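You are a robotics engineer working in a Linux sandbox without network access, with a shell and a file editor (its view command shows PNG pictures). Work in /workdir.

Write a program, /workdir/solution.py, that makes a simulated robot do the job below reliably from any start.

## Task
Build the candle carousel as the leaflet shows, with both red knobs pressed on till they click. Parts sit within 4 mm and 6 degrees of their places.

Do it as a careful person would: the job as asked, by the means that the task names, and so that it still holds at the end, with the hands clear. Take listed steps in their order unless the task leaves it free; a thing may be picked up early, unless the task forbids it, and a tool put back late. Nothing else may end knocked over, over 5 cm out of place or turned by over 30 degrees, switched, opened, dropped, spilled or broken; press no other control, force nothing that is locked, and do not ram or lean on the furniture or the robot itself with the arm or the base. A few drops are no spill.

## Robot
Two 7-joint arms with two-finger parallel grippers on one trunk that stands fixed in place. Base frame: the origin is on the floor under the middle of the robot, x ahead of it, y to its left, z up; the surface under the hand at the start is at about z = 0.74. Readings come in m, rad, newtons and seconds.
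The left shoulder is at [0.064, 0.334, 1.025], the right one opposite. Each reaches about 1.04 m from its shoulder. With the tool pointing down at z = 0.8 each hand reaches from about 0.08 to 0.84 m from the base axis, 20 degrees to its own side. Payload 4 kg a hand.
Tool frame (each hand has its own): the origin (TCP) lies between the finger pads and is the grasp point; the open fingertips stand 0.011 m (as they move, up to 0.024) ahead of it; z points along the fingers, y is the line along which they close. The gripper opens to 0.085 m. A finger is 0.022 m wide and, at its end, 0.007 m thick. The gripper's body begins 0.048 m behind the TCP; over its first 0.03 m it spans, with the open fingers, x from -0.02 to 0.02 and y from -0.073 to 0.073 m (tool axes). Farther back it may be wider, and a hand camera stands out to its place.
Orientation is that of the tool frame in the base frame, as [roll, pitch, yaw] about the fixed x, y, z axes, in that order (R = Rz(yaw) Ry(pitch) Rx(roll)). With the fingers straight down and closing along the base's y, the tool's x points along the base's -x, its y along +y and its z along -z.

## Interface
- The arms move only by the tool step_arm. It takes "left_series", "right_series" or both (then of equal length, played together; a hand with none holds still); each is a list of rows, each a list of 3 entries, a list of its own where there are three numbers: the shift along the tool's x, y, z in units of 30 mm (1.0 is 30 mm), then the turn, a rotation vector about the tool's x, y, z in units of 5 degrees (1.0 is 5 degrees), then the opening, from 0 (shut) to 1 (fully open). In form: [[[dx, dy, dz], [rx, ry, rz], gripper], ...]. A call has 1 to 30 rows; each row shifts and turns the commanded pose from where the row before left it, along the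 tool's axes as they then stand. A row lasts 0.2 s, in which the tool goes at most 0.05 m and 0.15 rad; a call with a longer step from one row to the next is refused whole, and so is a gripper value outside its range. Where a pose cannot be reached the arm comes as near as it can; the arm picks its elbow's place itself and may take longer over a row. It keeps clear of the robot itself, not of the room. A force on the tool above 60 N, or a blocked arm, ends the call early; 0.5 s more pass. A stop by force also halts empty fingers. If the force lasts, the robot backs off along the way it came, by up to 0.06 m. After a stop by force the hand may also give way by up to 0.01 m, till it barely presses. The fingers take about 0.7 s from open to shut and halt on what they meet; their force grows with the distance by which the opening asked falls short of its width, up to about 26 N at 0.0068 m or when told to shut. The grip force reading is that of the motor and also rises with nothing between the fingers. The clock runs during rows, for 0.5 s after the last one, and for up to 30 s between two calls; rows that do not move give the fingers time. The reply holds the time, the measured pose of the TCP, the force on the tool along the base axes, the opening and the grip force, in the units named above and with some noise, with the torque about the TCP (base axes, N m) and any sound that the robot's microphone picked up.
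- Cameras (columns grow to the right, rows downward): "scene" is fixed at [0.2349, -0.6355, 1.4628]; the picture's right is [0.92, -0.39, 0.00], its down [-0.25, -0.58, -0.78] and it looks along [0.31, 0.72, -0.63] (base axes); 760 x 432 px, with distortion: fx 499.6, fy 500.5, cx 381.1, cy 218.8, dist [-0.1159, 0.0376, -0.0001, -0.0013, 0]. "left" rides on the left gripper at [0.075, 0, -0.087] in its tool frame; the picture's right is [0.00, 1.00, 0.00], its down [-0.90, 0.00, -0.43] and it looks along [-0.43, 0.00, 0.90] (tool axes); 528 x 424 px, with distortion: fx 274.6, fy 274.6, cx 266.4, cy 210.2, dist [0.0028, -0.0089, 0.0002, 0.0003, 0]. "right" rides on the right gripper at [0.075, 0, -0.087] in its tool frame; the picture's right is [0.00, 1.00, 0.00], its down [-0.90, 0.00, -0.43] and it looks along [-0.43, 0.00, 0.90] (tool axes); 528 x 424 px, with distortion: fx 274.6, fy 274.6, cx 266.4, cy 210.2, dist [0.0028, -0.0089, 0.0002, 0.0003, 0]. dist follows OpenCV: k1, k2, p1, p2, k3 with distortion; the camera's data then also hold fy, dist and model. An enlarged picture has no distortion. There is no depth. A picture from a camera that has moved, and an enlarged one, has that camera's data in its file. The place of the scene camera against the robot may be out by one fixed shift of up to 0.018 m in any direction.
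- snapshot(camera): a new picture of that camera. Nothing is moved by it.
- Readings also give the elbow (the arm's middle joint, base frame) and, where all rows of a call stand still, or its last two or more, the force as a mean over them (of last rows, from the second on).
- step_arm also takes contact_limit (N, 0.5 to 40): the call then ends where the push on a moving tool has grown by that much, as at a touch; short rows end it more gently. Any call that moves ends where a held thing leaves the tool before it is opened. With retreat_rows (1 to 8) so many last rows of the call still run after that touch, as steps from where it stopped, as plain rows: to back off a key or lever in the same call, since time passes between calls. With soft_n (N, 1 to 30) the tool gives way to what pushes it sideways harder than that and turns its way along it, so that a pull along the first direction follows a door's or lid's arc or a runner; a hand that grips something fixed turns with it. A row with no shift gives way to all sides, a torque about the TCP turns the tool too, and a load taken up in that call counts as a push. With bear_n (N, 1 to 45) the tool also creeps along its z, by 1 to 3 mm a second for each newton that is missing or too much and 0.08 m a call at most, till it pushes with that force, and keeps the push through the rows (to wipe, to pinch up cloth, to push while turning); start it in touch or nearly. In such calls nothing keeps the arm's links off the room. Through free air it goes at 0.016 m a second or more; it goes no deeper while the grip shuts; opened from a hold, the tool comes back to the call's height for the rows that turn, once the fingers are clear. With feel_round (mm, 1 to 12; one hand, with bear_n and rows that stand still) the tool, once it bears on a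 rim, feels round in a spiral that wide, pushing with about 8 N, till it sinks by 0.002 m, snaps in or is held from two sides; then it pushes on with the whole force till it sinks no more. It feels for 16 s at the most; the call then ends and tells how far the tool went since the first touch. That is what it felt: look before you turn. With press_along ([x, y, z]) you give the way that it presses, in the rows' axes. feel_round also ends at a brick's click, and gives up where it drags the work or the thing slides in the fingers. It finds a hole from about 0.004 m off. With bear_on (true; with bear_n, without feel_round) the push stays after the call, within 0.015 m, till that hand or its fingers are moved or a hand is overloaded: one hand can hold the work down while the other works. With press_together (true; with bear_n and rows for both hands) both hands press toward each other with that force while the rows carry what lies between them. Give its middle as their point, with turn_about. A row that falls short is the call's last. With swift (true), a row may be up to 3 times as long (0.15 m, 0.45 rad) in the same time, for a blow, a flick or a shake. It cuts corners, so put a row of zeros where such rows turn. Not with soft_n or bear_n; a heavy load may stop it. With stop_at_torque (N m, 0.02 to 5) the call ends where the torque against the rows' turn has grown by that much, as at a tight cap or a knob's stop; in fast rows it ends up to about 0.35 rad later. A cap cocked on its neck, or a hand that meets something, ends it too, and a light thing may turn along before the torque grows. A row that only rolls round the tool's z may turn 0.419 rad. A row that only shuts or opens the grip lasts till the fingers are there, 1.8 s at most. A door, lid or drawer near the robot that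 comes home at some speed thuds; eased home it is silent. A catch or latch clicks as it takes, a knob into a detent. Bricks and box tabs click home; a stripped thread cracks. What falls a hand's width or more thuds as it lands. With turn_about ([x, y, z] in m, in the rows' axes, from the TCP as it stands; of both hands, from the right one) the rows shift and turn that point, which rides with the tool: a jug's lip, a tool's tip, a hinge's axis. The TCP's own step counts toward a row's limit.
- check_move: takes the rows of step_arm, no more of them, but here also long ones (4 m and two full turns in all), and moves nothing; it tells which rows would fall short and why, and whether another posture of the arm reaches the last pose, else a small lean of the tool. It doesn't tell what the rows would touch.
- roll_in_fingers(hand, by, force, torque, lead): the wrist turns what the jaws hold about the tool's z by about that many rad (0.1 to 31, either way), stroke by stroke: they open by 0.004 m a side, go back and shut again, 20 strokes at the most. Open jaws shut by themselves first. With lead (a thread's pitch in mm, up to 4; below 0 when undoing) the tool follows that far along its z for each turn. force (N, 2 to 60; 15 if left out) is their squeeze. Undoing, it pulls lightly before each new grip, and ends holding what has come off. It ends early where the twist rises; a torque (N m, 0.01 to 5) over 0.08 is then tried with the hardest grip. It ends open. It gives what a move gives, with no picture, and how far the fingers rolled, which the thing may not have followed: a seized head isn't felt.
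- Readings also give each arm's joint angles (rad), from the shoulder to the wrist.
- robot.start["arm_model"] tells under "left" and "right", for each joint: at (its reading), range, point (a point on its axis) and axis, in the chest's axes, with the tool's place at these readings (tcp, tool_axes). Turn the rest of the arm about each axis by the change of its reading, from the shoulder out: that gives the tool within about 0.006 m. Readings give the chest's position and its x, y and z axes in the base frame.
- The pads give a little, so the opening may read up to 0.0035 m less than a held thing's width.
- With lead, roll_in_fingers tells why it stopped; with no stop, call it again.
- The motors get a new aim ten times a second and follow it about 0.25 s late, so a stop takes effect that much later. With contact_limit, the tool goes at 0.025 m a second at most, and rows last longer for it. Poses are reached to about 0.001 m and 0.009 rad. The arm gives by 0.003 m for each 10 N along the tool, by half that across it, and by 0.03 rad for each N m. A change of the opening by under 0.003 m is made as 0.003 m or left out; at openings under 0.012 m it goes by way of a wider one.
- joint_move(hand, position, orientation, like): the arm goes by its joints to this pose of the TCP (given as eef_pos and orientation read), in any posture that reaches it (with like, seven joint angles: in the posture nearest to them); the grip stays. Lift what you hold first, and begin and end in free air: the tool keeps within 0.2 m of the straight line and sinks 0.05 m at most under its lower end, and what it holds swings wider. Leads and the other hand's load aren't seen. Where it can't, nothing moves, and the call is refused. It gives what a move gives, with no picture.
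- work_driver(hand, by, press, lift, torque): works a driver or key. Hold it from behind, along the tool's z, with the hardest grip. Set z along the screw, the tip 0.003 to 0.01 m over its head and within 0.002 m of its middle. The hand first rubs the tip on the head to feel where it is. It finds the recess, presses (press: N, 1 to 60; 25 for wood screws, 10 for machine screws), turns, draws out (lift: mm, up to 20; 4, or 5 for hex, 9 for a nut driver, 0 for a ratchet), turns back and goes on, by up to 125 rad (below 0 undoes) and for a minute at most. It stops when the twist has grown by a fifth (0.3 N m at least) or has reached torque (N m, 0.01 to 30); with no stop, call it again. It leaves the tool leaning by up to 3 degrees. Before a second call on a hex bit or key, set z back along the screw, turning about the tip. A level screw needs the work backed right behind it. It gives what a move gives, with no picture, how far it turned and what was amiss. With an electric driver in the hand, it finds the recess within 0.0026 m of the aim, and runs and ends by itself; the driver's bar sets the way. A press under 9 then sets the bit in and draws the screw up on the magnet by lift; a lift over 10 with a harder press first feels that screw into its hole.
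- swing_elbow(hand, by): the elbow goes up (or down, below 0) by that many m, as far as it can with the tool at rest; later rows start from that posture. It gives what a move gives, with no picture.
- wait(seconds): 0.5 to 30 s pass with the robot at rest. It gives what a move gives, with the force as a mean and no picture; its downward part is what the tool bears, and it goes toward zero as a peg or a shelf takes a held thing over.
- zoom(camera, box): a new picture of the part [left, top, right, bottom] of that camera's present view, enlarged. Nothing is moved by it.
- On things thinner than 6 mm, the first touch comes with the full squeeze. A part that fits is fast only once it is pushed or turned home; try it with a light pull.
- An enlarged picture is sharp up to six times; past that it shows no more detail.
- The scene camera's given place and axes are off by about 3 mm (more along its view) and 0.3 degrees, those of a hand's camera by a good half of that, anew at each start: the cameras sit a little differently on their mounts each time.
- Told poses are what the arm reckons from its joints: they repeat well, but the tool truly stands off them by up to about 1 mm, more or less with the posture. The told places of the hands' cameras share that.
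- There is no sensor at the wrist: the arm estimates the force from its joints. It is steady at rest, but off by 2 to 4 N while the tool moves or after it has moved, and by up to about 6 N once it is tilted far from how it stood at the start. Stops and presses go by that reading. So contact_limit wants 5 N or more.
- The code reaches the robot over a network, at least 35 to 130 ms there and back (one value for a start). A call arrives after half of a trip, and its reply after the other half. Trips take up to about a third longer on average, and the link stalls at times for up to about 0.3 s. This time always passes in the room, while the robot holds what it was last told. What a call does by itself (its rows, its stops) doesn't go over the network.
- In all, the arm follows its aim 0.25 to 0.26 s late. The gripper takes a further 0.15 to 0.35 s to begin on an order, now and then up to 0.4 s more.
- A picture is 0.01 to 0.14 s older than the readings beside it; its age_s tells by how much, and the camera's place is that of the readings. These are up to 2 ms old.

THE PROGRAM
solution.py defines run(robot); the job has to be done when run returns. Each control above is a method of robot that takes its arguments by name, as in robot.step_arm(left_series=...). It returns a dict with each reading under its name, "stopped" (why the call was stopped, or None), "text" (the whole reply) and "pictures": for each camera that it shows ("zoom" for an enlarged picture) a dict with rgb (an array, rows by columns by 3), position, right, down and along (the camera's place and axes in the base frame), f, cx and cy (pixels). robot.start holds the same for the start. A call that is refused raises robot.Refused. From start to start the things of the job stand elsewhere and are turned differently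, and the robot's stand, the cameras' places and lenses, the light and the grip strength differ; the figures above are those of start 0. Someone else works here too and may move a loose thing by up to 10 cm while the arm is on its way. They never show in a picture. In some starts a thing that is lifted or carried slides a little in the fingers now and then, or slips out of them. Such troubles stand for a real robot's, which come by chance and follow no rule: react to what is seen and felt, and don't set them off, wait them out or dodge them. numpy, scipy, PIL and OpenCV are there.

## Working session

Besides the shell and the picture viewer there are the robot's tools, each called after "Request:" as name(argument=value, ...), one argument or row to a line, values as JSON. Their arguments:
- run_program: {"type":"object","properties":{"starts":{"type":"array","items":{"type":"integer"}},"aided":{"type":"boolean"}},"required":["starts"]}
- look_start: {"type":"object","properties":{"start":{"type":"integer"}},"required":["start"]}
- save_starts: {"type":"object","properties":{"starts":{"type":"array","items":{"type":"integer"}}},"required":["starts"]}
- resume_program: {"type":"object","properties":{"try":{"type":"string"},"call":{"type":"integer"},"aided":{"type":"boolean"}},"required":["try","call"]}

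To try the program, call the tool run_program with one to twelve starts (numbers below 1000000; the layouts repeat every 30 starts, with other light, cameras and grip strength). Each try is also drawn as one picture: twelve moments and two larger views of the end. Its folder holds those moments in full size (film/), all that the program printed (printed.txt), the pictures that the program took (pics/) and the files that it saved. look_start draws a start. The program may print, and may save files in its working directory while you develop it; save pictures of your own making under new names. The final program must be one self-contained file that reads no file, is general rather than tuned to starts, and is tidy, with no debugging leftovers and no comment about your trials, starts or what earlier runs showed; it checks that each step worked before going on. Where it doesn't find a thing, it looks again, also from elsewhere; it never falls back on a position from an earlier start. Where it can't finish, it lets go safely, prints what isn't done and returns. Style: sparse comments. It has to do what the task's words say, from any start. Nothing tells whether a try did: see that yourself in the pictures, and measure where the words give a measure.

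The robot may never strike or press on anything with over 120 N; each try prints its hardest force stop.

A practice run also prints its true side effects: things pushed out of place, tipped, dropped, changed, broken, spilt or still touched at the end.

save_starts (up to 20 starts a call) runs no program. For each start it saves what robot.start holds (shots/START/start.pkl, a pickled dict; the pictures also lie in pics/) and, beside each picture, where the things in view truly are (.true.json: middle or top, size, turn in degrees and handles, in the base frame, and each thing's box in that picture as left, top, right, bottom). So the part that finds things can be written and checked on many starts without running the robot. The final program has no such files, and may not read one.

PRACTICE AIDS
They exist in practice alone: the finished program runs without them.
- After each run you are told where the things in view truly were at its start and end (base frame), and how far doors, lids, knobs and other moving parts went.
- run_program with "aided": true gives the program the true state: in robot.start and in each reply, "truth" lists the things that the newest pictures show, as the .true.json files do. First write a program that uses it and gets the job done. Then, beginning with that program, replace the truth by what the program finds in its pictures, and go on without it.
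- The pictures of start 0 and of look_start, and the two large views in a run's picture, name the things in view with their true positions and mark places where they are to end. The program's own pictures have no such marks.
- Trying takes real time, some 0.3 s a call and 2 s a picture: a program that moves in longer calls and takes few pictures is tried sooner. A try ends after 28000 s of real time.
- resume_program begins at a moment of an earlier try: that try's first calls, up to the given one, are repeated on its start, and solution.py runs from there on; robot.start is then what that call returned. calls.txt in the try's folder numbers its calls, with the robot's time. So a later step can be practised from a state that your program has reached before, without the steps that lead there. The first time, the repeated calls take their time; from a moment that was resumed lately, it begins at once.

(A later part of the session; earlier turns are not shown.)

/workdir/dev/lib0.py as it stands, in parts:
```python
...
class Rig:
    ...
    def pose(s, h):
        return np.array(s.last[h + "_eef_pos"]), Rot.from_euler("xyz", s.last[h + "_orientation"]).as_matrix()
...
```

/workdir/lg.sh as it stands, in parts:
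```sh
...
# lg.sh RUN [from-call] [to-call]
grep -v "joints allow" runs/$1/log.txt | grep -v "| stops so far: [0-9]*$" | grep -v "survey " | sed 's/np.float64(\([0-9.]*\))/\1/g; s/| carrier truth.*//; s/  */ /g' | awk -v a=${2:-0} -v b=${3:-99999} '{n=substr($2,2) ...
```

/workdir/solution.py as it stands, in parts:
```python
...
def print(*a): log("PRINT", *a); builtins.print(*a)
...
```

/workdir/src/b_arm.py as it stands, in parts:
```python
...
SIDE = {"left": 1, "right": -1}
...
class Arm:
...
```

```bash
cd /workdir && for s in 30 31 32 33 44 43 36 38; do echo "== $s"; grep -E "jaws 36.5|left the tool|measure tealight|confirm tealight|SURVEY" runs/015_start$s/log.txt | sed 's/np.float64//g; s/| carrier truth.*//; s/carrier.*off seat//; s/  */ /g' | cut -c1-170 | grep -v "measure" ; done; cat dev/r5.log | cut -c1-200 | head -100
```

```text
== 30
 93.0 #51 SURVEY changed: [] views 18
 364.2 #186 confirm tealight 0.94 moved [ 0.3 -0.7 0. ] 0.0 deg truth d[ 0.9 -1.5 -0. ] tilt 0.0/0 yaw 0/79
 370.3 #190 jaws 36.5 -> 38.0 grip 2.8 dF [-0.3 -0.2 -0.2]
 384.9 #203 confirm tealight 0.95 moved [ 0. 0.6 -0.5] 0.1 deg truth d[ 0.7 -2.3 0. ] tilt 0.1/0 yaw -17/62
 397.9 #208 confirm tealight 0.89 moved [ 0.4 -0.2 0. ] 0.0 deg truth d[ 0.9 -1.3 0. ] tilt 0.0/0 yaw 0/108
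 402.9 #212 jaws 36.5 -> 38.0 grip 2.2 dF [-0.2 0. 0.3]
 417.4 #225 confirm tealight 0.93 moved [-0.3 0. -0.1] 0.1 deg truth d[-0.1 -1.6 0.3] tilt 0.1/0 yaw 13/121
== 31
 93.9 #55 SURVEY changed: [] views 18
 310.5 #160 confirm tealight 0.85 moved [-0. 0.5 0. ] 0.0 deg truth d[0.4 3.9 0. ] tilt 0.0/0 yaw 0/86
 315.8 #164 jaws 36.5 -> 37.6 grip 3.3 dF [ 1. 1. -1.2]
 329.7 #176 confirm tealight 0.91 moved [-0.3 -0.5 -0.4] 0.0 deg truth d[-0.2 4.7 0.2] tilt 0.0/0 yaw 13/99
 343.6 #181 confirm tealight 0.97 moved [ 0.1 -1.2 -0. ] 0.0 deg truth d[0.1 3.5 0. ] tilt 0.0/0 yaw -0/63
 348.7 #185 jaws 36.5 -> 37.6 grip 11.1 dF [ 0.8 -0.4 0.3]
 350.2 #186 reply step_arm stopped in row 4 (right hand): the held thing left the tool; the commanded | 
 370.2 #203 SURVEY changed: [] views 48
 385.9 #207 confirm tealight 0.89 moved [ 0.2 -1. 0. ] 0.0 deg truth d[0.4 3.8 0. ] tilt 0.0/0 yaw -0/64
 391.3 #211 jaws 36.5 -> 37.3 grip 0.8 dF [ 0.2 0.3 -0.9]
 405.3 #224 confirm tealight 0.96 moved [-0.2 0.3 0. ] 0.2 deg truth d[0.3 3.9 0.4] tilt 0.2/0 yaw -17/48
== 32
 112.0 #50 SURVEY changed: [] views 18
 334.9 #157 confirm tealight 0.97 moved [-0.2 0.4 0. ] 0.0 deg truth d[ 0.9 -0.6 0. ] tilt 0.0/0 yaw -0/-62
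 340.2 #161 jaws 36.5 -> 37.2 grip 0.8 dF [ 0. 0. -0.1]
 353.6 #173 confirm tealight 0.96 moved [0. 0.2 0.2] 0.0 deg truth d[ 0.3 -1.8 -0. ] tilt 0.0/0 yaw 0/-64
 367.0 #178 confirm tealight 0.85 moved [ 0.3 0.1 -0. ] 0.0 deg truth d[ 1.9 -1.5 -0. ] tilt 0.0/0 yaw 0/-24
 372.3 #182 jaws 36.5 -> 37.5 grip 3.9 dF [ 0.1 -0.1 0.4]
 386.5 #195 confirm tealight 0.93 moved [-0.3 -0.2 0. ] 0.1 deg truth d[ 1.3 -0.7 -0. ] tilt 0.1/0 yaw 15/-8
== 33
 117.6 #56 SURVEY changed: [] views 18
 335.0 #161 confirm tealight 0.85 moved [-0. -0.3 0. ] 0.0 deg truth d[ 2.7 -0.1 0. ] tilt 0.0/0 yaw 0/-165
 340.2 #165 jaws 36.5 -> 37.6 grip 11.5 dF [-0.1 0. 0.1]
 341.6 #166 reply step_arm stopped in row 4 (left hand): the held thing left the tool; the commanded p | 
 363.4 #184 SURVEY changed: [] views 44
 379.9 #189 confirm tealight 0.89 moved [ 0.1 -0.4 -0. ] 0.0 deg truth d[1.7 0.1 0. ] tilt 0.0/0 yaw 0/-165
 385.1 #193 jaws 36.5 -> 37.6 grip 2.5 dF [-0.1 0. 0.3]
 400.1 #206 confirm tealight 0.96 moved [ 0.2 -0.1 -0.2] 0.0 deg truth d[ 2.4 -0. -0. ] tilt 0.0/0 yaw 19/-144
 414.1 #211 confirm tealight 0.96 moved [-0.5 -0.7 0. ] 0.0 deg truth d[2. 0.3 0. ] tilt 0.0/0 yaw -0/95
 419.9 #215 jaws 36.5 -> 37.6 grip 3.6 dF [ 0. -0.2 0. ]
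 435.0 #228 confirm tealight 0.96 moved [-0.1 0.1 -0.1] 0.1 deg truth d[ 1.2 -0.1 -0. ] tilt 0.1/0 yaw -26/68
 533.2 #284 reply step_arm stopped in row 4 (left hand): the held thing left the tool; the commanded p | 
 550.5 #300 SURVEY changed: [] views 69
== 44
 92.2 #50 SURVEY changed: [] views 18
 385.6 #195 confirm tealight 0.9 moved [-0.8 0.3 0. ] 0.0 deg truth d[1.5 0.6 0. ] tilt 0.0/0 yaw 0/130
 390.8 #199 jaws 36.5 -> 37.4 grip 10.7 dF [0. 0.2 0.3]
 392.0 #200 reply step_arm stopped in row 4 (right hand): the held thing left the tool; the commanded | 
 412.3 #217 SURVEY changed: [] views 50
 424.6 #220 confirm tealight 0.88 moved [-0.9 0.4 0. ] 0.0 deg truth d[2. 0.9 0. ] tilt 0.0/0 yaw 0/131
 429.9 #224 jaws 36.5 -> 37.4 grip 10.8 dF [0. 0. 0.2]
 431.4 #225 reply step_arm stopped in row 4 (left hand): the held thing left the tool; the commanded p | 
 451.9 #241 SURVEY changed: [] views 59
 469.9 #246 confirm tealight 0.89 moved [-0.8 -0. 0. ] 0.0 deg truth d[2.1 0.1 0. ] tilt 0.0/0 yaw 0/132
 475.1 #250 jaws 36.5 -> 37.1 grip 1.1 dF [-0.5 -0.8 -0.2]
 489.4 #263 confirm tealight 0.91 moved [0.1 0.4 0.2] 0.1 deg truth d[1.5 0.6 0.6] tilt 0.1/0 yaw 19/150
 505.9 #269 confirm tealight 0.96 moved [-0.6 -0.2 0. ] 0.0 deg truth d[1.8 0.9 0. ] tilt 0.0/0 yaw -0/51
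 510.9 #273 jaws 36.5 -> 37.4 grip 3.1 dF [0.1 0.1 0.4]
 523.9 #285 confirm tealight 0.96 moved [ 0.2 -0. -0.1] 0.1 deg truth d[1.9 0.8 0. ] tilt 0.1/0 yaw -11/39
== 43
 104.6 #57 SURVEY changed: [] views 18
 388.6 #189 confirm tealight 0.92 moved [ 0.7 -0.1 0. ] 0.0 deg truth d[1.9 0. 0. ] tilt 0.0/0 yaw -0/-54
 394.2 #193 jaws 36.5 -> 37.1 grip 2.2 dF [-0.1 -0.3 -0.2]
 408.2 #205 confirm tealight 0.96 moved [0.3 0.3 0. ] 0.2 deg truth d[2. 0.1 0.4] tilt 0.2/0 yaw -13/-69
 424.2 #210 confirm tealight 0.95 moved [0.1 0. 0. ] 0.0 deg truth d[2. 0.5 0. ] tilt 0.0/0 yaw 0/9
 429.9 #214 jaws 36.5 -> 37.7 grip 2.0 dF [0. 0.1 0.3]
 444.2 #226 confirm tealight 0.95 moved [-0.3 -0.2 -0.1] 0.1 deg truth d[1.3 0. 0.1] tilt 0.1/0 yaw 17/23
== 36
 115.8 #55 SURVEY changed: [] views 18
 351.0 #166 confirm tealight 0.97 moved [-0.6 -0.7 0. ] 0.0 deg truth d[ 0.3 -1.3 0. ] tilt 0.0/0 yaw -0/121
 357.5 #170 reply step_arm stopped in row 1 (left hand): the held thing left the tool; the commanded p | 
 357.5 #170 jaws 36.5 -> 40.0 grip 1.5 dF [ 0. 0. -0.1]
 359.1 #171 reply step_arm stopped in row 4 (left hand): the held thing left the tool; the commanded p | 
 382.4 #190 SURVEY changed: [('knob', '[ 429.1 -206.3 740.8] 23')] views 45
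 397.6 #195 confirm tealight 0.95 moved [-0.9 -0.7 -0. ] 0.0 deg truth d[-0.4 -0.9 0. ] tilt 0.0/0 yaw -0/122
 403.1 #199 jaws 36.5 -> 37.2 grip 3.1 dF [0. 0.1 0.4]
 417.6 #211 confirm tealight 0.96 moved [0.2 0.2 0.3] 0.2 deg truth d[-0. -1.8 0.4] tilt 0.2/0 yaw -2/120
 430.8 #216 confirm tealight 0.8 moved [-1.1 1.5 -2.9] 7.6 deg truth d[-0.9 2.1 -4.9] tilt 5.8/0 yaw -0/1
 436.7 #220 jaws 36.5 -> 38.4 grip 6.1 dF [0.3 0.1 0.7]
 451.4 #233 confirm tealight 0.93 moved [-0.1 -0.4 -0.6] 0.1 deg truth d[-0. -0.5 -0. ] tilt 0.1/0 yaw 12/16
== 38
 103.4 #59 SURVEY changed: [] views 18
 359.4 #183 confirm tealight 0.85 moved [ 0.4 0. -0. ] 0.0 deg truth d[-1.5 0.2 -0. ] tilt 0.0/0 yaw -0/-38
 364.8 #187 jaws 36.5 -> 37.6 grip 1.6 dF [0. 0.2 0. ]
 380.0 #200 confirm tealight 0.91 moved [-0.4 -0.4 -0.2] 0.2 deg truth d[-1.4 0.1 0.2] tilt 0.2/0 yaw 15/-24
 391.9 #204 confirm tealight 0.97 moved [ 0.3 -0.9 0. ] 0.0 deg truth d[-0.7 -1.2 0. ] tilt 0.0/0 yaw 0/171
 397.2 #208 jaws 36.5 -> 37.6 grip 1.8 dF [ 0.1 -0.2 1.1]
 411.0 #220 confirm tealight 0.96 moved [-0. -0.3 0.1] 0.2 deg truth d[-0.9 -1.3 0.3] tilt 0.2/0 yaw -0/169
pillar 90 17 [ 591. -184.  750.] -76 12 ok ['slide', 'seat r60/30 d6.1'] 0 2s
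turntable 107 3 [591. -69. 787.] -68 9 FAIL there is no way to take hold of the turntable [] 0 18s
tree 103 2 [475. 212. 753.] -71 8 ok ['relay l0/0 d6.5', 'relay l-60/43 d9.0', 'seat l35/35 d6.8'] 0 4s
snowman 90 9 [ 573. -154.  753.] -78 7 FAIL room had to be made round the snowman ['relay l0/0 d7.5', 'relay l0/0 d7.5', 'relay l0/0 d7.5', 'relay l0/0 d7.5', 'relay l0/0 d7.5'] 0 3s
knob 90 18 [492. -59. 751.] 81 36 FAIL room had to be made round the knob ['relay l0/0 d7.5', 'relay r0/0 d7.5', 'relay r0/0 d7.5', 'relay r0/0 d7.5', 'relay r0/0 d7.5'] 0 12s
knob 170 8 [546. -38. 751.] -8 47 FAIL room had to be made round the knob ['relay r0/0 d7.5', 'relay r0/0 d7.5', 'relay r0/0 d7.5', 'relay r0/0 d7.5', 'relay r0/0 d7.5'] 0 8s
tealight 180 17 [504.  27. 740.] -107 14 FAIL room had to be made round the tealight ['relay l0/0 d7.5', 'relay l0/0 d7.5', 'relay l0/0 d7.5', 'relay l0/0 d7.5', 'relay l0/0 d7.5'] 0 15s
pillar 90 7 [ 606. -165.  750.] 27 11 FAIL there is no way to take hold of the pillar [] 0 15s
pillar 90 2 [ 695. -161.  750.] 101 10 ok ['seat l45/45 d5.7'] 0 0s
turntable 107 17 [ 560. -128.  787.] 123 16 ok ['relay r0/0 d7.5', 'seat r75/32 d2.4'] 0 1s
tree 103 18 [ 560. -237.  753.] 39 7 FAIL room had to be made round the tree ['relay r0/0 d6.5', 'relay r0/0 d6.5', 'relay r0/0 d6.5', 'relay r0/0 d6.5', 'relay r0/0 d6.5'] 0 6s
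snowman 90 5 [ 518. -199.  753.] 154 33 ok ['relay l45/45 d9.9', 'seat r25/25 d7.3'] 0 9s
knob 90 8 [582. -78. 751.] -63 12 ok ['relay r45/45 d2.9', 'seat l0/0 d7.5'] 0 0s
knob 170 11 [ 616. -155.  751.] -87 23 FAIL room had to be made round the knob ['relay r0/0 d7.5', 'relay r0/0 d7.5', 'relay r0/0 d7.5', 'relay r0/0 d7.5', 'relay r0/0 d7.5'] 0 15s
tealight 180 10 [552. 183. 740.] -6 32 FAIL room had to be made round the tealight ['relay l0/0 d7.5', 'relay l0/0 d3.8', 'relay l0/0 d3.8', 'relay l0/0 d3.8', 'relay l0/0 d3.8'] 0 46s
pillar 90 2 [733.   3. 750.] 83 14 FAIL there is no way to take hold of the pillar [] 0 24s
turntable 107 13 [ 457. -161.  787.] -66 10 ok ['seat r75/32 d2.4'] 0 1s
tree 103 9 [ 540. -250.  753.] -116 69 ok ['relay r-60/43 d9.0', 'seat l35/35 d6.8'] 0 15s
snowman 90 1 [ 588. -221.  753.] -20 25 FAIL room had to be made round the snowman ['relay r0/0 d6.5', 'relay r0/0 d6.5', 'relay r0/0 d6.5', 'relay r0/0 d6.5', 'relay r0/0 d6.5'] 0 7s
knob 90 18 [474.  14. 751.] -125 29 ok ['relay l45/45 d2.9', 'seat r0/0 d7.5'] 0 1s
knob 170 11 [ 610. -305.  751.] 66 16 FAIL room had to be made round the knob ['slide', 'relay r0/0 d7.5', 'relay r0/0 d7.5', 'relay r0/0 d7.5', 'relay r0/0 d7.5'] 0 66s
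tealight 180 12 [511. 134. 740.] -85 25 FAIL room had to be made round the tealight ['relay l0/0 d6.5', 'relay l0/0 d6.5', 'relay l0/0 d6.5', 'relay l0/0 d6.5', 'relay l0/0 d6.5'] 0 43s
pillar 90 5 [ 587. -295.  750.] 147 23 ok ['seat l45/45 d5.7'] 0 0s
pillar 90 6 [ 634. -215.  750.] 80 19 FAIL there is no way to take hold of the pillar [] 0 18s
turntable 107 7 [ 583. -407.  787.] 152 14 ok ['seat r90/17 d3.6'] 0 0s
tree 103 12 [ 476. -170.  753.] 9 61 ok ['relay r-60/43 d9.0', 'seat l35/35 d6.8'] 0 4s
snowman 90 19 [ 729. -193.  753.] 134 9 ok ['relay r45/45 d9.9', 'seat r35/35 d7.4'] 0 3s
knob 90 9 [504.  -7. 751.] -50 11 FAIL there is no way to take hold of the knob [] 0 21s
knob 170 1 [ 586. -382.  751.] 137 58 FAIL room had to be made round the knob ['relay r0/0 d7.5', 'relay r0/0 d7.5', 'relay r0/0 d7.5', 'relay r0/0 d7.5', 'relay r0/0 d7.5'] 0 16s
tealight 180 9 [482.  23. 740.] -2 32 FAIL room had to be made round the tealight ['relay l0/0 d7.5', 'relay l0/0 d7.5', 'relay l0/0 d7.5', 'relay l0/0 d7.5', 'relay l0/0 d7.5'] 0 26s
pillar 90 17 [673. -45. 750.] -167 7 FAIL there is no way to take hold of the pillar [] 0 21s
pillar 90 16 [ 725. -180.  750.] -66 9 FAIL there is no way to take hold of the pillar [] 0 7s
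turntable 107 13 [538. -82. 787.] 5 34 FAIL there is no way to take hold of the turntable [] 0 16s
tree 103 5 [ 545. -388.  753.] -83 13 ok ['relay r0/0 d7.5', 'relay r-60/43 d9.0', 'seat r35/35 d6.8'] 0 3s
snowman 90 13 [507. -32. 753.] -178 48 ok ['relay l45/45 d9.9', 'seat l35/35 d7.4'] 0 3s
knob 90 18 [473. -41. 751.] -12 44 FAIL room had to be made round the knob ['relay l0/0 d7.5', 'relay l0/0 d7.5', 'relay l0/0 d7.5', 'relay l0/0 d7.5', 'relay l0/0 d7.5'] 0 13s
knob 170 19 [431. -68. 751.] -21 103 FAIL room had to be made round the knob ['relay r0/0 d7.5', 'relay l0/0 d7.5', 'relay l0/0 d7.5', 'relay l0/0 d7.5', 'relay l0/0 d7.5'] 0 19s
tealight 180 5 [567.  85. 740.] -75 29 FAIL room had to be made round the tealight ['relay l0/0 d3.8', 'relay l0/0 d7.5', 'relay l0/0 d7.5', 'relay l0/0 d7.5', 'relay l0/0 d7.5'] 0 18s
pillar 90 11 [ 603. -172.  750.] 105 17 ok ['seat l52/38 d5.8'] 0 0s
pillar 90 5 [ 597. -341.  750.] -160 8 ok ['seat r60/30 d6.1'] 0 0s
turntable 107 16 [ 537. -161.  787.] -62 14 ok ['slide', 'seat r75/32 d2.4'] 0 1s
tree 103 1 [ 602. -242.  753.] 40 26 FAIL room had to be made round the tree ['relay l0/0 d6.5', 'relay l0/0 d6.5', 'relay l0/0 d6.5', 'relay l0/0 d6.5', 'relay l0/0 d6.5'] 0 5s
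snowman 90 7 [ 691. -160.  753.] 165 7 ok ['relay l25/25 d6.8', 'relay l-52/38 d9.2', 'seat l35/35 d7.4'] 0 4s
knob 90 7 [ 518. -190.  751.] -47 76 ok ['relay r45/45 d2.9', 'seat l15/15 d5.5'] 0 0s
knob 170 16 [ 450. -118.  751.] 47 100 FAIL room had to be made round the knob ['relay r15/15 d5.5', 'relay r0/0 d7.5', 'relay r0/0 d7.5', 'relay r0/0 d7.5', 'relay r0/0 d7.5'] 0 21s
tealight 180 2 [503.  32. 740.] -155 47 FAIL room had to be made round the tealight ['relay l135/45 d3.6', 'relay r0/0 d7.5', 'relay l0/0 d7.5', 'relay l0/0 d7.5', 'relay l0/0 d7.5'] 0 11s
pillar 90 1 [ 628. -214.  750.] -169 18 ok ['seat l45/45 d5.7'] 0 0s
pillar 90 4 [687. -48. 750.] -122 9 ok ['slide', 'seat r45/45 d5.7'] 0 2s
turntable 107 19 [472.  23. 787.] -56 15 ok ['seat r75/32 d2.4'] 0 0s
tree 103 4 [604. -71. 753.] 69 11 FAIL room had to be made round the tree ['relay r0/0 d7.5', 'relay r0/0 d7.5', 'relay r0/0 d7.5', 'relay r0/0 d7.5', 'relay r0/0 d7.5'] 0 8s
snowman 90 15 [ 500. -113.  753.] 118 34 ok ['relay r45/45 d9.9', 'seat l35/35 d7.4'] 0 2s
knob 90 10 [ 551. -146.  751.] -86 60 ok ['relay r45/45 d2.9', 'seat l0/0 d7.5'] 0 0s
knob 170 18 [517. -65. 751.] 166 19 FAIL room had to be made round the knob ['relay l0/0 d7.5', 'relay r0/0 d7.5', 'relay r0/0 d7.5', 'relay r0/0 d7.5', 'relay r0/0 d7.5'] 0 15s
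tealight 180 18 [480.  -6. 740.] -3 20 FAIL room had to be made round the tealight ['relay l0/0 d7.5', 'relay l0/0 d7.5', 'relay l0/0 d7.5', 'relay l0/0 d7.5', 'relay l0/0 d7.5'] 0 10s
pillar 90 7 [ 660. -155.  750.] -10 10 FAIL there is no way to take hold of the pillar [] 0 13s
turntable 107 18 [ 581. -171.  787.] -168 19 ok ['seat l75/32 d2.4'] 0 0s
tree 103 9 [495. -69. 753.] 90 20 FAIL there is no way to take hold of the tree [] 0 15s
knob 90 5 [ 561. -329.  751.] -155 63 ok ['relay r-60/30 d3.5', 'seat r0/0 d7.5'] 0 0s
knob 170 17 [510. -82. 751.] 40 80 FAIL room had to be made round the knob ['relay r0/0 d7.5', 'relay r0/0 d7.5', 'relay r0/0 d7.5', 'relay r0/0 d7.5', 'relay r0/0 d7.5'] 0 12s
tealight 180 2 [484. 209. 740.] 43 14 FAIL room had to be made round the tealight ['relay l135/45 d3.6', 'relay l0/0 d3.8', 'relay l0/0 d3.8', 'relay l0/0 d3.8', 'relay l0/0 d3.8'] 0 4s
pillar 90 11 [ 628. -135.  750.] 51 7 ok ['seat r90/0 d8.3'] 0 0s
pillar 90 16 [ 566. -334.  750.] -154 19 ok ['seat r60/30 d6.1'] 0 0s
turntable 107 8 [ 507. -397.  787.] -56 91 ok ['seat r75/32 d2.4'] 0 0s
snowman 90 17 [ 576. -140.  753.] 117 31 ok ['relay r45/45 d9.9', 'seat l35/35 d7.4'] 0 2s
knob 90 3 [505. -50. 751.] 106 78 ok ['relay l-52/38 d3.5', 'seat l0/0 d7.5'] 0 0s
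knob 170 18 [ 491. -118.  751.] -131 74 FAIL room had to be made round the knob ['relay r0/0 d7.5', 'relay r0/0 d7.5', 'relay r0/0 d7.5', 'relay r0/0 d7.5', 'relay r0/0 d7.5'] 0 19s
tealight 180 16 [510. -63. 740.] 179 14 ok ['relay r-135/45 d3.6', 'relay r45/45 d9.6', 'seat r0/0 d6.5'] 0 1s
pillar 90 5 [ 665. -222.  750.] 44 9 ok ['seat r90/0 d8.3'] 0 0s
pillar 90 1 [ 577. -324.  750.] 127 32 ok ['seat r52/38 d5.8'] 0 0s
turntable 107 7 [ 554. -418.  787.] 101 23 ok ['seat r75/32 d2.4'] 1 1s
tree 103 11 [ 626. -108.  753.] 24 16 FAIL room had to be made round the tree ['slide', 'relay r0/0 d7.5', 'relay l0/0 d7.5', 'relay l0/0 d7.5', 'relay l0/0 d7.5'] 0 4s
snowman 90 6 [ 490. -402.  753.] 17 19 ok ['relay r0/0 d9.0', 'relay r-52/38 d9.2', 'seat r25/25 d7.3'] 0 7s
knob 90 18 [ 479. -120.  751.] -167 82 ok ['relay l45/45 d2.9', 'seat l0/0 d7.5'] 0 0s
knob 170 19 [ 509. -122.  751.] -153 53 FAIL room had to be made round the knob ['relay r0/0 d7.5', 'relay r0/0 d7.5', 'relay r0/0 d7.5', 'relay r0/0 d7.5', 'relay r0/0 d7.5'] 0 19s
tealight 180 9 [442.  -1. 740.] -42 65 ok ['relay r135/45 d3.6', 'relay l-52/38 d10.1', 'seat r0/0 d6.5'] 0 1s
pillar 90 12 [598. -64. 750.] 161 6 FAIL there is no way to take hold of the pillar [] 0 17s
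pillar 90 18 [ 691. -121.  750.] -156 16 ok ['slide', 'seat l45/45 d5.7'] 0 1s
turntable 107 3 [587. -59. 787.] -85 26 ok ['slide', 'seat r90/17 d3.6'] 0 3s
tree 103 2 [502. 205. 753.] 127 20 ok ['relay l-60/43 d9.0', 'seat l35/35 d6.8'] 0 3s
knob 90 1 [ 570. -225.  751.] -16 46 FAIL room had to be made round the knob ['relay r0/0 d7.5', 'relay r0/0 d7.5', 'relay r0/0 d7.5', 'relay r0/0 d7.5', 'relay r0/0 d7.5'] 0 3s
knob 170 6 [ 465. -212.  751.] 14 143 FAIL room had to be made round the knob ['relay r0/0 d7.5', 'relay r0/0 d7.5', 'relay r0/0 d7.5', 'relay r0/0 d7.5', 'relay r0/0 d7.5'] 0 11s
tealight 180 17 [510. -21. 740.] 134 19 ok ['relay r0/0 d7.5', 'relay r135/45 d3.6', 'relay r-60/30 d11.3', 'seat l15/15 d4.5'] 0 2s
pillar 90 13 [648. -77. 750.] -174 25 ok ['seat l45/45 d5.7'] 0 0s
pillar 90 5 [ 654. -220.  750.] 55 17 FAIL there is no way to take hold of the pillar [] 0 5s
turntable 107 15 [621.  29. 787.] 24 7 FAIL there is no way to take hold of the turntable [] 0 16s
tree 103 16 [ 565. -236.  753.] 52 29 FAIL room had to be made round the tree ['relay r0/0 d7.5', 'relay l0/0 d7.5', 'relay l0/0 d7.5', 'relay l0/0 d7.5', 'relay l0/0 d7.5'] 0 5s
snowman 90 6 [ 565. -175.  753.] -92 33 ok ['relay r45/45 d9.9', 'seat r25/25 d7.3'] 0 7s
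knob 90 18 [ 543. -114.  751.] 70 41 FAIL room had to be made round the knob ['relay r0/0 d7.5', 'relay r0/0 d7.5', 'relay r0/0 d7.5', 'relay r0/0 d7.5', 'relay r0/0 d7.5'] 0 9s
knob 170 4 [ 500. -158.  751.] -65 65 FAIL room had to be made round the knob ['relay r0/0 d7.5', 'relay r0/0 d7.5', 'relay r0/0 d7.5', 'relay r0/0 d7.5', 'relay r0/0 d7.5'] 0 13s
tealight 180 11 [ 514. -167.  740.] -105 21 ok ['relay r0/0 d7.5', 'relay r135/45 d3.6', 'relay l-60/30 d11.3', 'seat l15/15 d4.5'] 0 2s
pillar 90 18 [ 559. -351.  750.] 120 20 ok ['seat r52/38 d5.8'] 0 0s
```

```bash
cd /workdir && cat dev/x_tea.py; cat runs/014_start13/printed.txt | head -40; grep -h -A3 "confirm tealight" runs/013_start{13,9,10,6,8}/log.txt | grep jaws | cut -c1-80; sed -n '196,203p' runs/015_start44/calls.txt | cut -c1-250; grep -n "#200 " runs/015_start44/log.txt | cut -c1-400
```

```text
GRIPS = {}
def run(robot):
    np.set_printoptions(precision=1, suppress=True, linewidth=200)
    arms = [Arm(robot, n) for n in SIDE]
    arm = min(arms, key=lambda a: a.pose[2, 3])
    n = arm.name
    def go(o, rows=1):
        r = robot.step_arm(**{n + "_series": [[[0, 0, 0], [0, 0, 0], o / 85]] * rows}); return r
    for o in (41, 39, 38.5, 38, 37.5, 37, 36.5):
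        go(46); r = go(o); w = [r[n + "_width"]]; f = [r[n + "_grasp_force"]]
        for _ in range(3):
            r = robot.wait(seconds=0.5); w.append(r[n + "_width"]); f.append(r[n + "_grasp_force"])
        print(o, np.array(w) * 1000, np.array(f))
        robot.zoom(camera=n, box=[176, 215, 356, 360])
    r = robot.step_arm(**{n + "_series": [[[0, 0, -0.3], [0, 0, 0], 36.5 / 85]] * 3})
    print(r[n + "_width"], r[n + "_grasp_force"])
    robot.zoom(camera=n, box=[176, 215, 356, 360])
41 [41.1 41.1 41.1 41.1] [0.1 0.  0.1 0.1]
39 [39.2 39.2 39.2 39.2] [0. 0. 0. 0.]
38.5 [38.5 38.5 38.5 38.5] [0. 0. 0. 0.]
38 [38.5 38.5 38.5 38.5] [0.1 0.1 0.1 0. ]
37.5 [37.2 37.2 37.2 37.2] [0.5 0.8 0.1 0.1]
37 [37.2 37.2 37.2 37.2] [0.1 0.1 0.1 0. ]
36.5 [37.2 37.2 37.2 37.2] [2.1 2.4 2.7 2.1]
0.0372 1.9
 343.1 #172   jaws 0.0 -> 34.3 dF [-0.5 -0.1  0.8]
 336.2 #157   jaws 0.0 -> 37.2 dF [0.4 0.3 0.6]
 372.9 #180   jaws 0.0 -> 36.7 dF [-0.5  0.2 -0.7]
 426.2 #212   jaws 0.0 -> 36.7 dF [0.1 0.  0.2]
 301.0 #143   jaws 0.0 -> 37.1 dF [-0.2  0.1  0.4]
 336.2 #166   jaws 0.0 -> 37.1 dF [-0.1  0.1  0.5]
 334.8 #164   jaws 0.0 -> 36.4 dF [-0.2  0.   0.3]
 367.5 #185   jaws 0.0 -> 36.0 dF [ 1.  -0.3 -0.6]
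 367.0 #180   jaws 0.0 -> 37.1 dF [ 0.1 -0.1  0.4]
 397.7 #200   jaws 0.0 -> 36.7 dF [-0.8 -0.5 -0.5]
196 386.7 s step_arm
197 388.3 s step_arm
198 389.6 s step_arm
199 390.8 s step_arm
200 392.0 s step_arm
201 394.4 s step_arm
202 399.0 s step_arm
203 399.9 s step_arm
127: 392.0 #200    reply step_arm stopped in row 4 (right hand): the held thing left the tool; the commanded  | 
128: 392.0 #200    ! seat the tealight has slipped out of the fingers 
129: 392.0 #200 PRINT the tealight has slipped out of the fingers; going at it again
```

```bash
cd /workdir && cat > dev/x_tea.py <<'E'

GRIPS = {}
def run(robot):
    np.set_printoptions(precision=1, suppress=True, linewidth=200)
    arms = [Arm(robot, n) for n in SIDE]
    arm = min(arms, key=lambda a: a.pose[2, 3])
    n = arm.name
    up = arm.pose[2, :3]
    def go(o, rows=1, dz=0.0):
        r = robot.step_arm(**{n + "_series": [[(up * dz / 30).tolist(), [0, 0, 0], o / 85]] * rows})
        return "%.1f/%.1f%s" % (r[n + "_width"] * 1000, r[n + "_grasp_force"], " LEFT" if r["stopped"] else ""), r
    z0 = arm.pose[2, 3]
    for o in (36.5, 36.5, 36.5, 36, 36, 36, 35.5, 35.5, 35.5, 35, 35, 35, 34.5, 34.5, 34, 34, 33, 33):
        go(51); out = [go(o)[0]]
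        if len(out) and G.setdefault(o, 0) == 1: out += ["wait", go(o, 3)[0]]
        G[o] += 1
        s, r = go(o, 4, 3); out += ["lift", s]
        s, r = go(o, 3); out += [s, "Fz %.2f" % r[n + "_force"][2]]
        s, r = go(o, 4, (z0 - r[n + "_eef_pos"][2]) * 1000 / 4); out += ["down", s]
        print(o, *out)
G = {}
E
cat src/a_geom.py src/b_arm.py dev/x_tea.py > solution.py
```

```text
(no output)
```

Request:
resume_program(
  try="015_start44",
  call=198,
  aided=true,
)

```text
start 44: the program ran to its end; ended at 512 s after 97 calls; force stops 0; side effects: whirl light1 is still touched; picture: runs/016_start44/film.png
truly, at the start (base frame, m): carousel base middle [0.594, 0.009, 0.753], turned -86.0 degrees; carousel turntable middle [0.564, -0.231, 0.827], turned -145.0 degrees; turned fir tree middle [0.724, -0.388, 0.771], turned 156.0 degrees; turned snowman middle [0.393, -0.254, 0.769], turned -46.0 degrees; carousel pillar middle [0.656, -0.341, 0.825], turned -88.0 degrees; carousel pillar middle [0.657, -0.401, 0.825], turned -88.0 degrees; carousel bridge middle [0.474, 0.204, 0.745], turned 145.0 degrees; carousel fan middle [0.655, 0.285, 0.765], turned -90.0 degrees; carousel tealight middle [0.423, 0.061, 0.748], turned 51.0 degrees; carousel tealight middle [0.468, -0.229, 0.748], turned 130.0 degrees; ball knob middle [0.595, -0.476, 0.751], turned 10.0 degrees; ball knob middle [0.545, -0.432, 0.751], turned 59.0 degrees; spindle block middle [0.655, -0.311, 0.751], turned -88.0 degrees; box leaflet middle [0.861, -0.23, 0.873], turned 90.0 degrees
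truly, at the end (base frame, m): carousel base middle [0.594, 0.009, 0.753], turned -86.0 degrees; carousel turntable middle [0.594, 0.009, 0.84], turned -87.0 degrees; turned fir tree middle [0.624, 0.011, 0.8], turned 117.0 degrees; turned snowman middle [0.564, 0.007, 0.798], turned -87.0 degrees; carousel pillar middle [0.635, -0.307, 0.825], turned -88.0 degrees; carousel pillar middle [0.637, -0.366, 0.825], turned -88.0 degrees; carousel bridge middle [0.474, 0.204, 0.745], turned 145.0 degrees; carousel fan middle [0.655, 0.285, 0.765], turned -90.0 degrees; carousel tealight middle [0.423, 0.061, 0.748], turned 51.0 degrees; carousel tealight middle [0.467, -0.229, 0.748], turned 131.0 degrees; ball knob middle [0.595, -0.476, 0.751], turned 10.0 degrees; ball knob middle [0.545, -0.432, 0.751], turned 59.0 degrees; spindle block middle [0.634, -0.276, 0.751], turned -88.0 degrees; box leaflet middle [0.861, -0.23, 0.873], turned 90.0 degrees
truly, parts that move: brown pizza box right lid wing turns from 90 (shut) to 0 (open) degrees: 0 at the start, 0 to 0 on the way, 0 at the end; brown pizza box right back ear turns from 90 (shut) to 0 (open) degrees: 0 at the start, 0 to 0 on the way, 0 at the end
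36.5 37.8/3.0 lift 37.8/2.4 37.8/3.0 Fz -2.20 down 37.8/2.3
36.5 37.8/2.4 wait 37.8/2.4 lift 37.8/2.9 37.8/2.9 Fz -0.40 down 37.8/2.8
36.5 37.8/2.8 lift 37.8/2.8 37.8/3.0 Fz -1.30 down 37.8/2.9
36 37.4/3.6 lift 37.4/3.3 37.4/4.1 Fz -0.90 down 37.4/3.7
36 37.4/3.5 wait 37.4/4.2 lift 37.4/3.8 37.4/3.7 Fz -1.00 down 37.4/3.6
36 37.8/2.8 lift 37.8/2.4 37.8/2.9 Fz -1.10 down 37.8/2.8
35.5 37.4/5.0 lift 37.4/5.0 37.4/4.9 Fz -1.30 down 37.4/4.8
35.5 37.4/5.8 wait 37.4/5.4 lift 37.4/5.9 37.4/5.3 Fz -0.60 down 37.4/5.5
35.5 37.4/5.8 lift 37.4/6.0 37.4/5.3 Fz -0.70 down 37.4/5.5
35 37.4/5.6 lift 37.4/5.6 37.4/5.4 Fz -0.80 down 37.4/5.5
35 37.4/5.9 wait 37.4/5.5 lift 37.4/6.1 37.4/5.8 Fz -0.20 down 37.4/5.1
35 37.4/5.0 lift 37.4/5.5 37.4/5.4 Fz -1.80 down 37.4/5.1
34.5 37.4/7.7 lift 37.4/7.7 37.4/8.2 Fz -0.10 down 37.4/8.6
34.5 37.4/8.0 wait 37.4/7.8 lift 37.4/7.6 37.4/7.5 Fz -0.60 down 37.4/8.2
34 37.4/10.9 lift 37.4/11.3 37.4/11.1 Fz -0.90 down 37.4/10.9
34 37.4/9.1 wait 37.4/9.1 lift 37.4/9.0 37.4/9.2 Fz 0.20 down 37.4/9.1
33 37.4/14.1 lift 37.4/13.9 37.4/14.0 Fz -1.40 down 37.4/13.5
33 37.4/14.1 wait 37.4/13.5 lift 37.4/13.5 37.4/13.8 Fz -1.30 down 37.4/13.8
```

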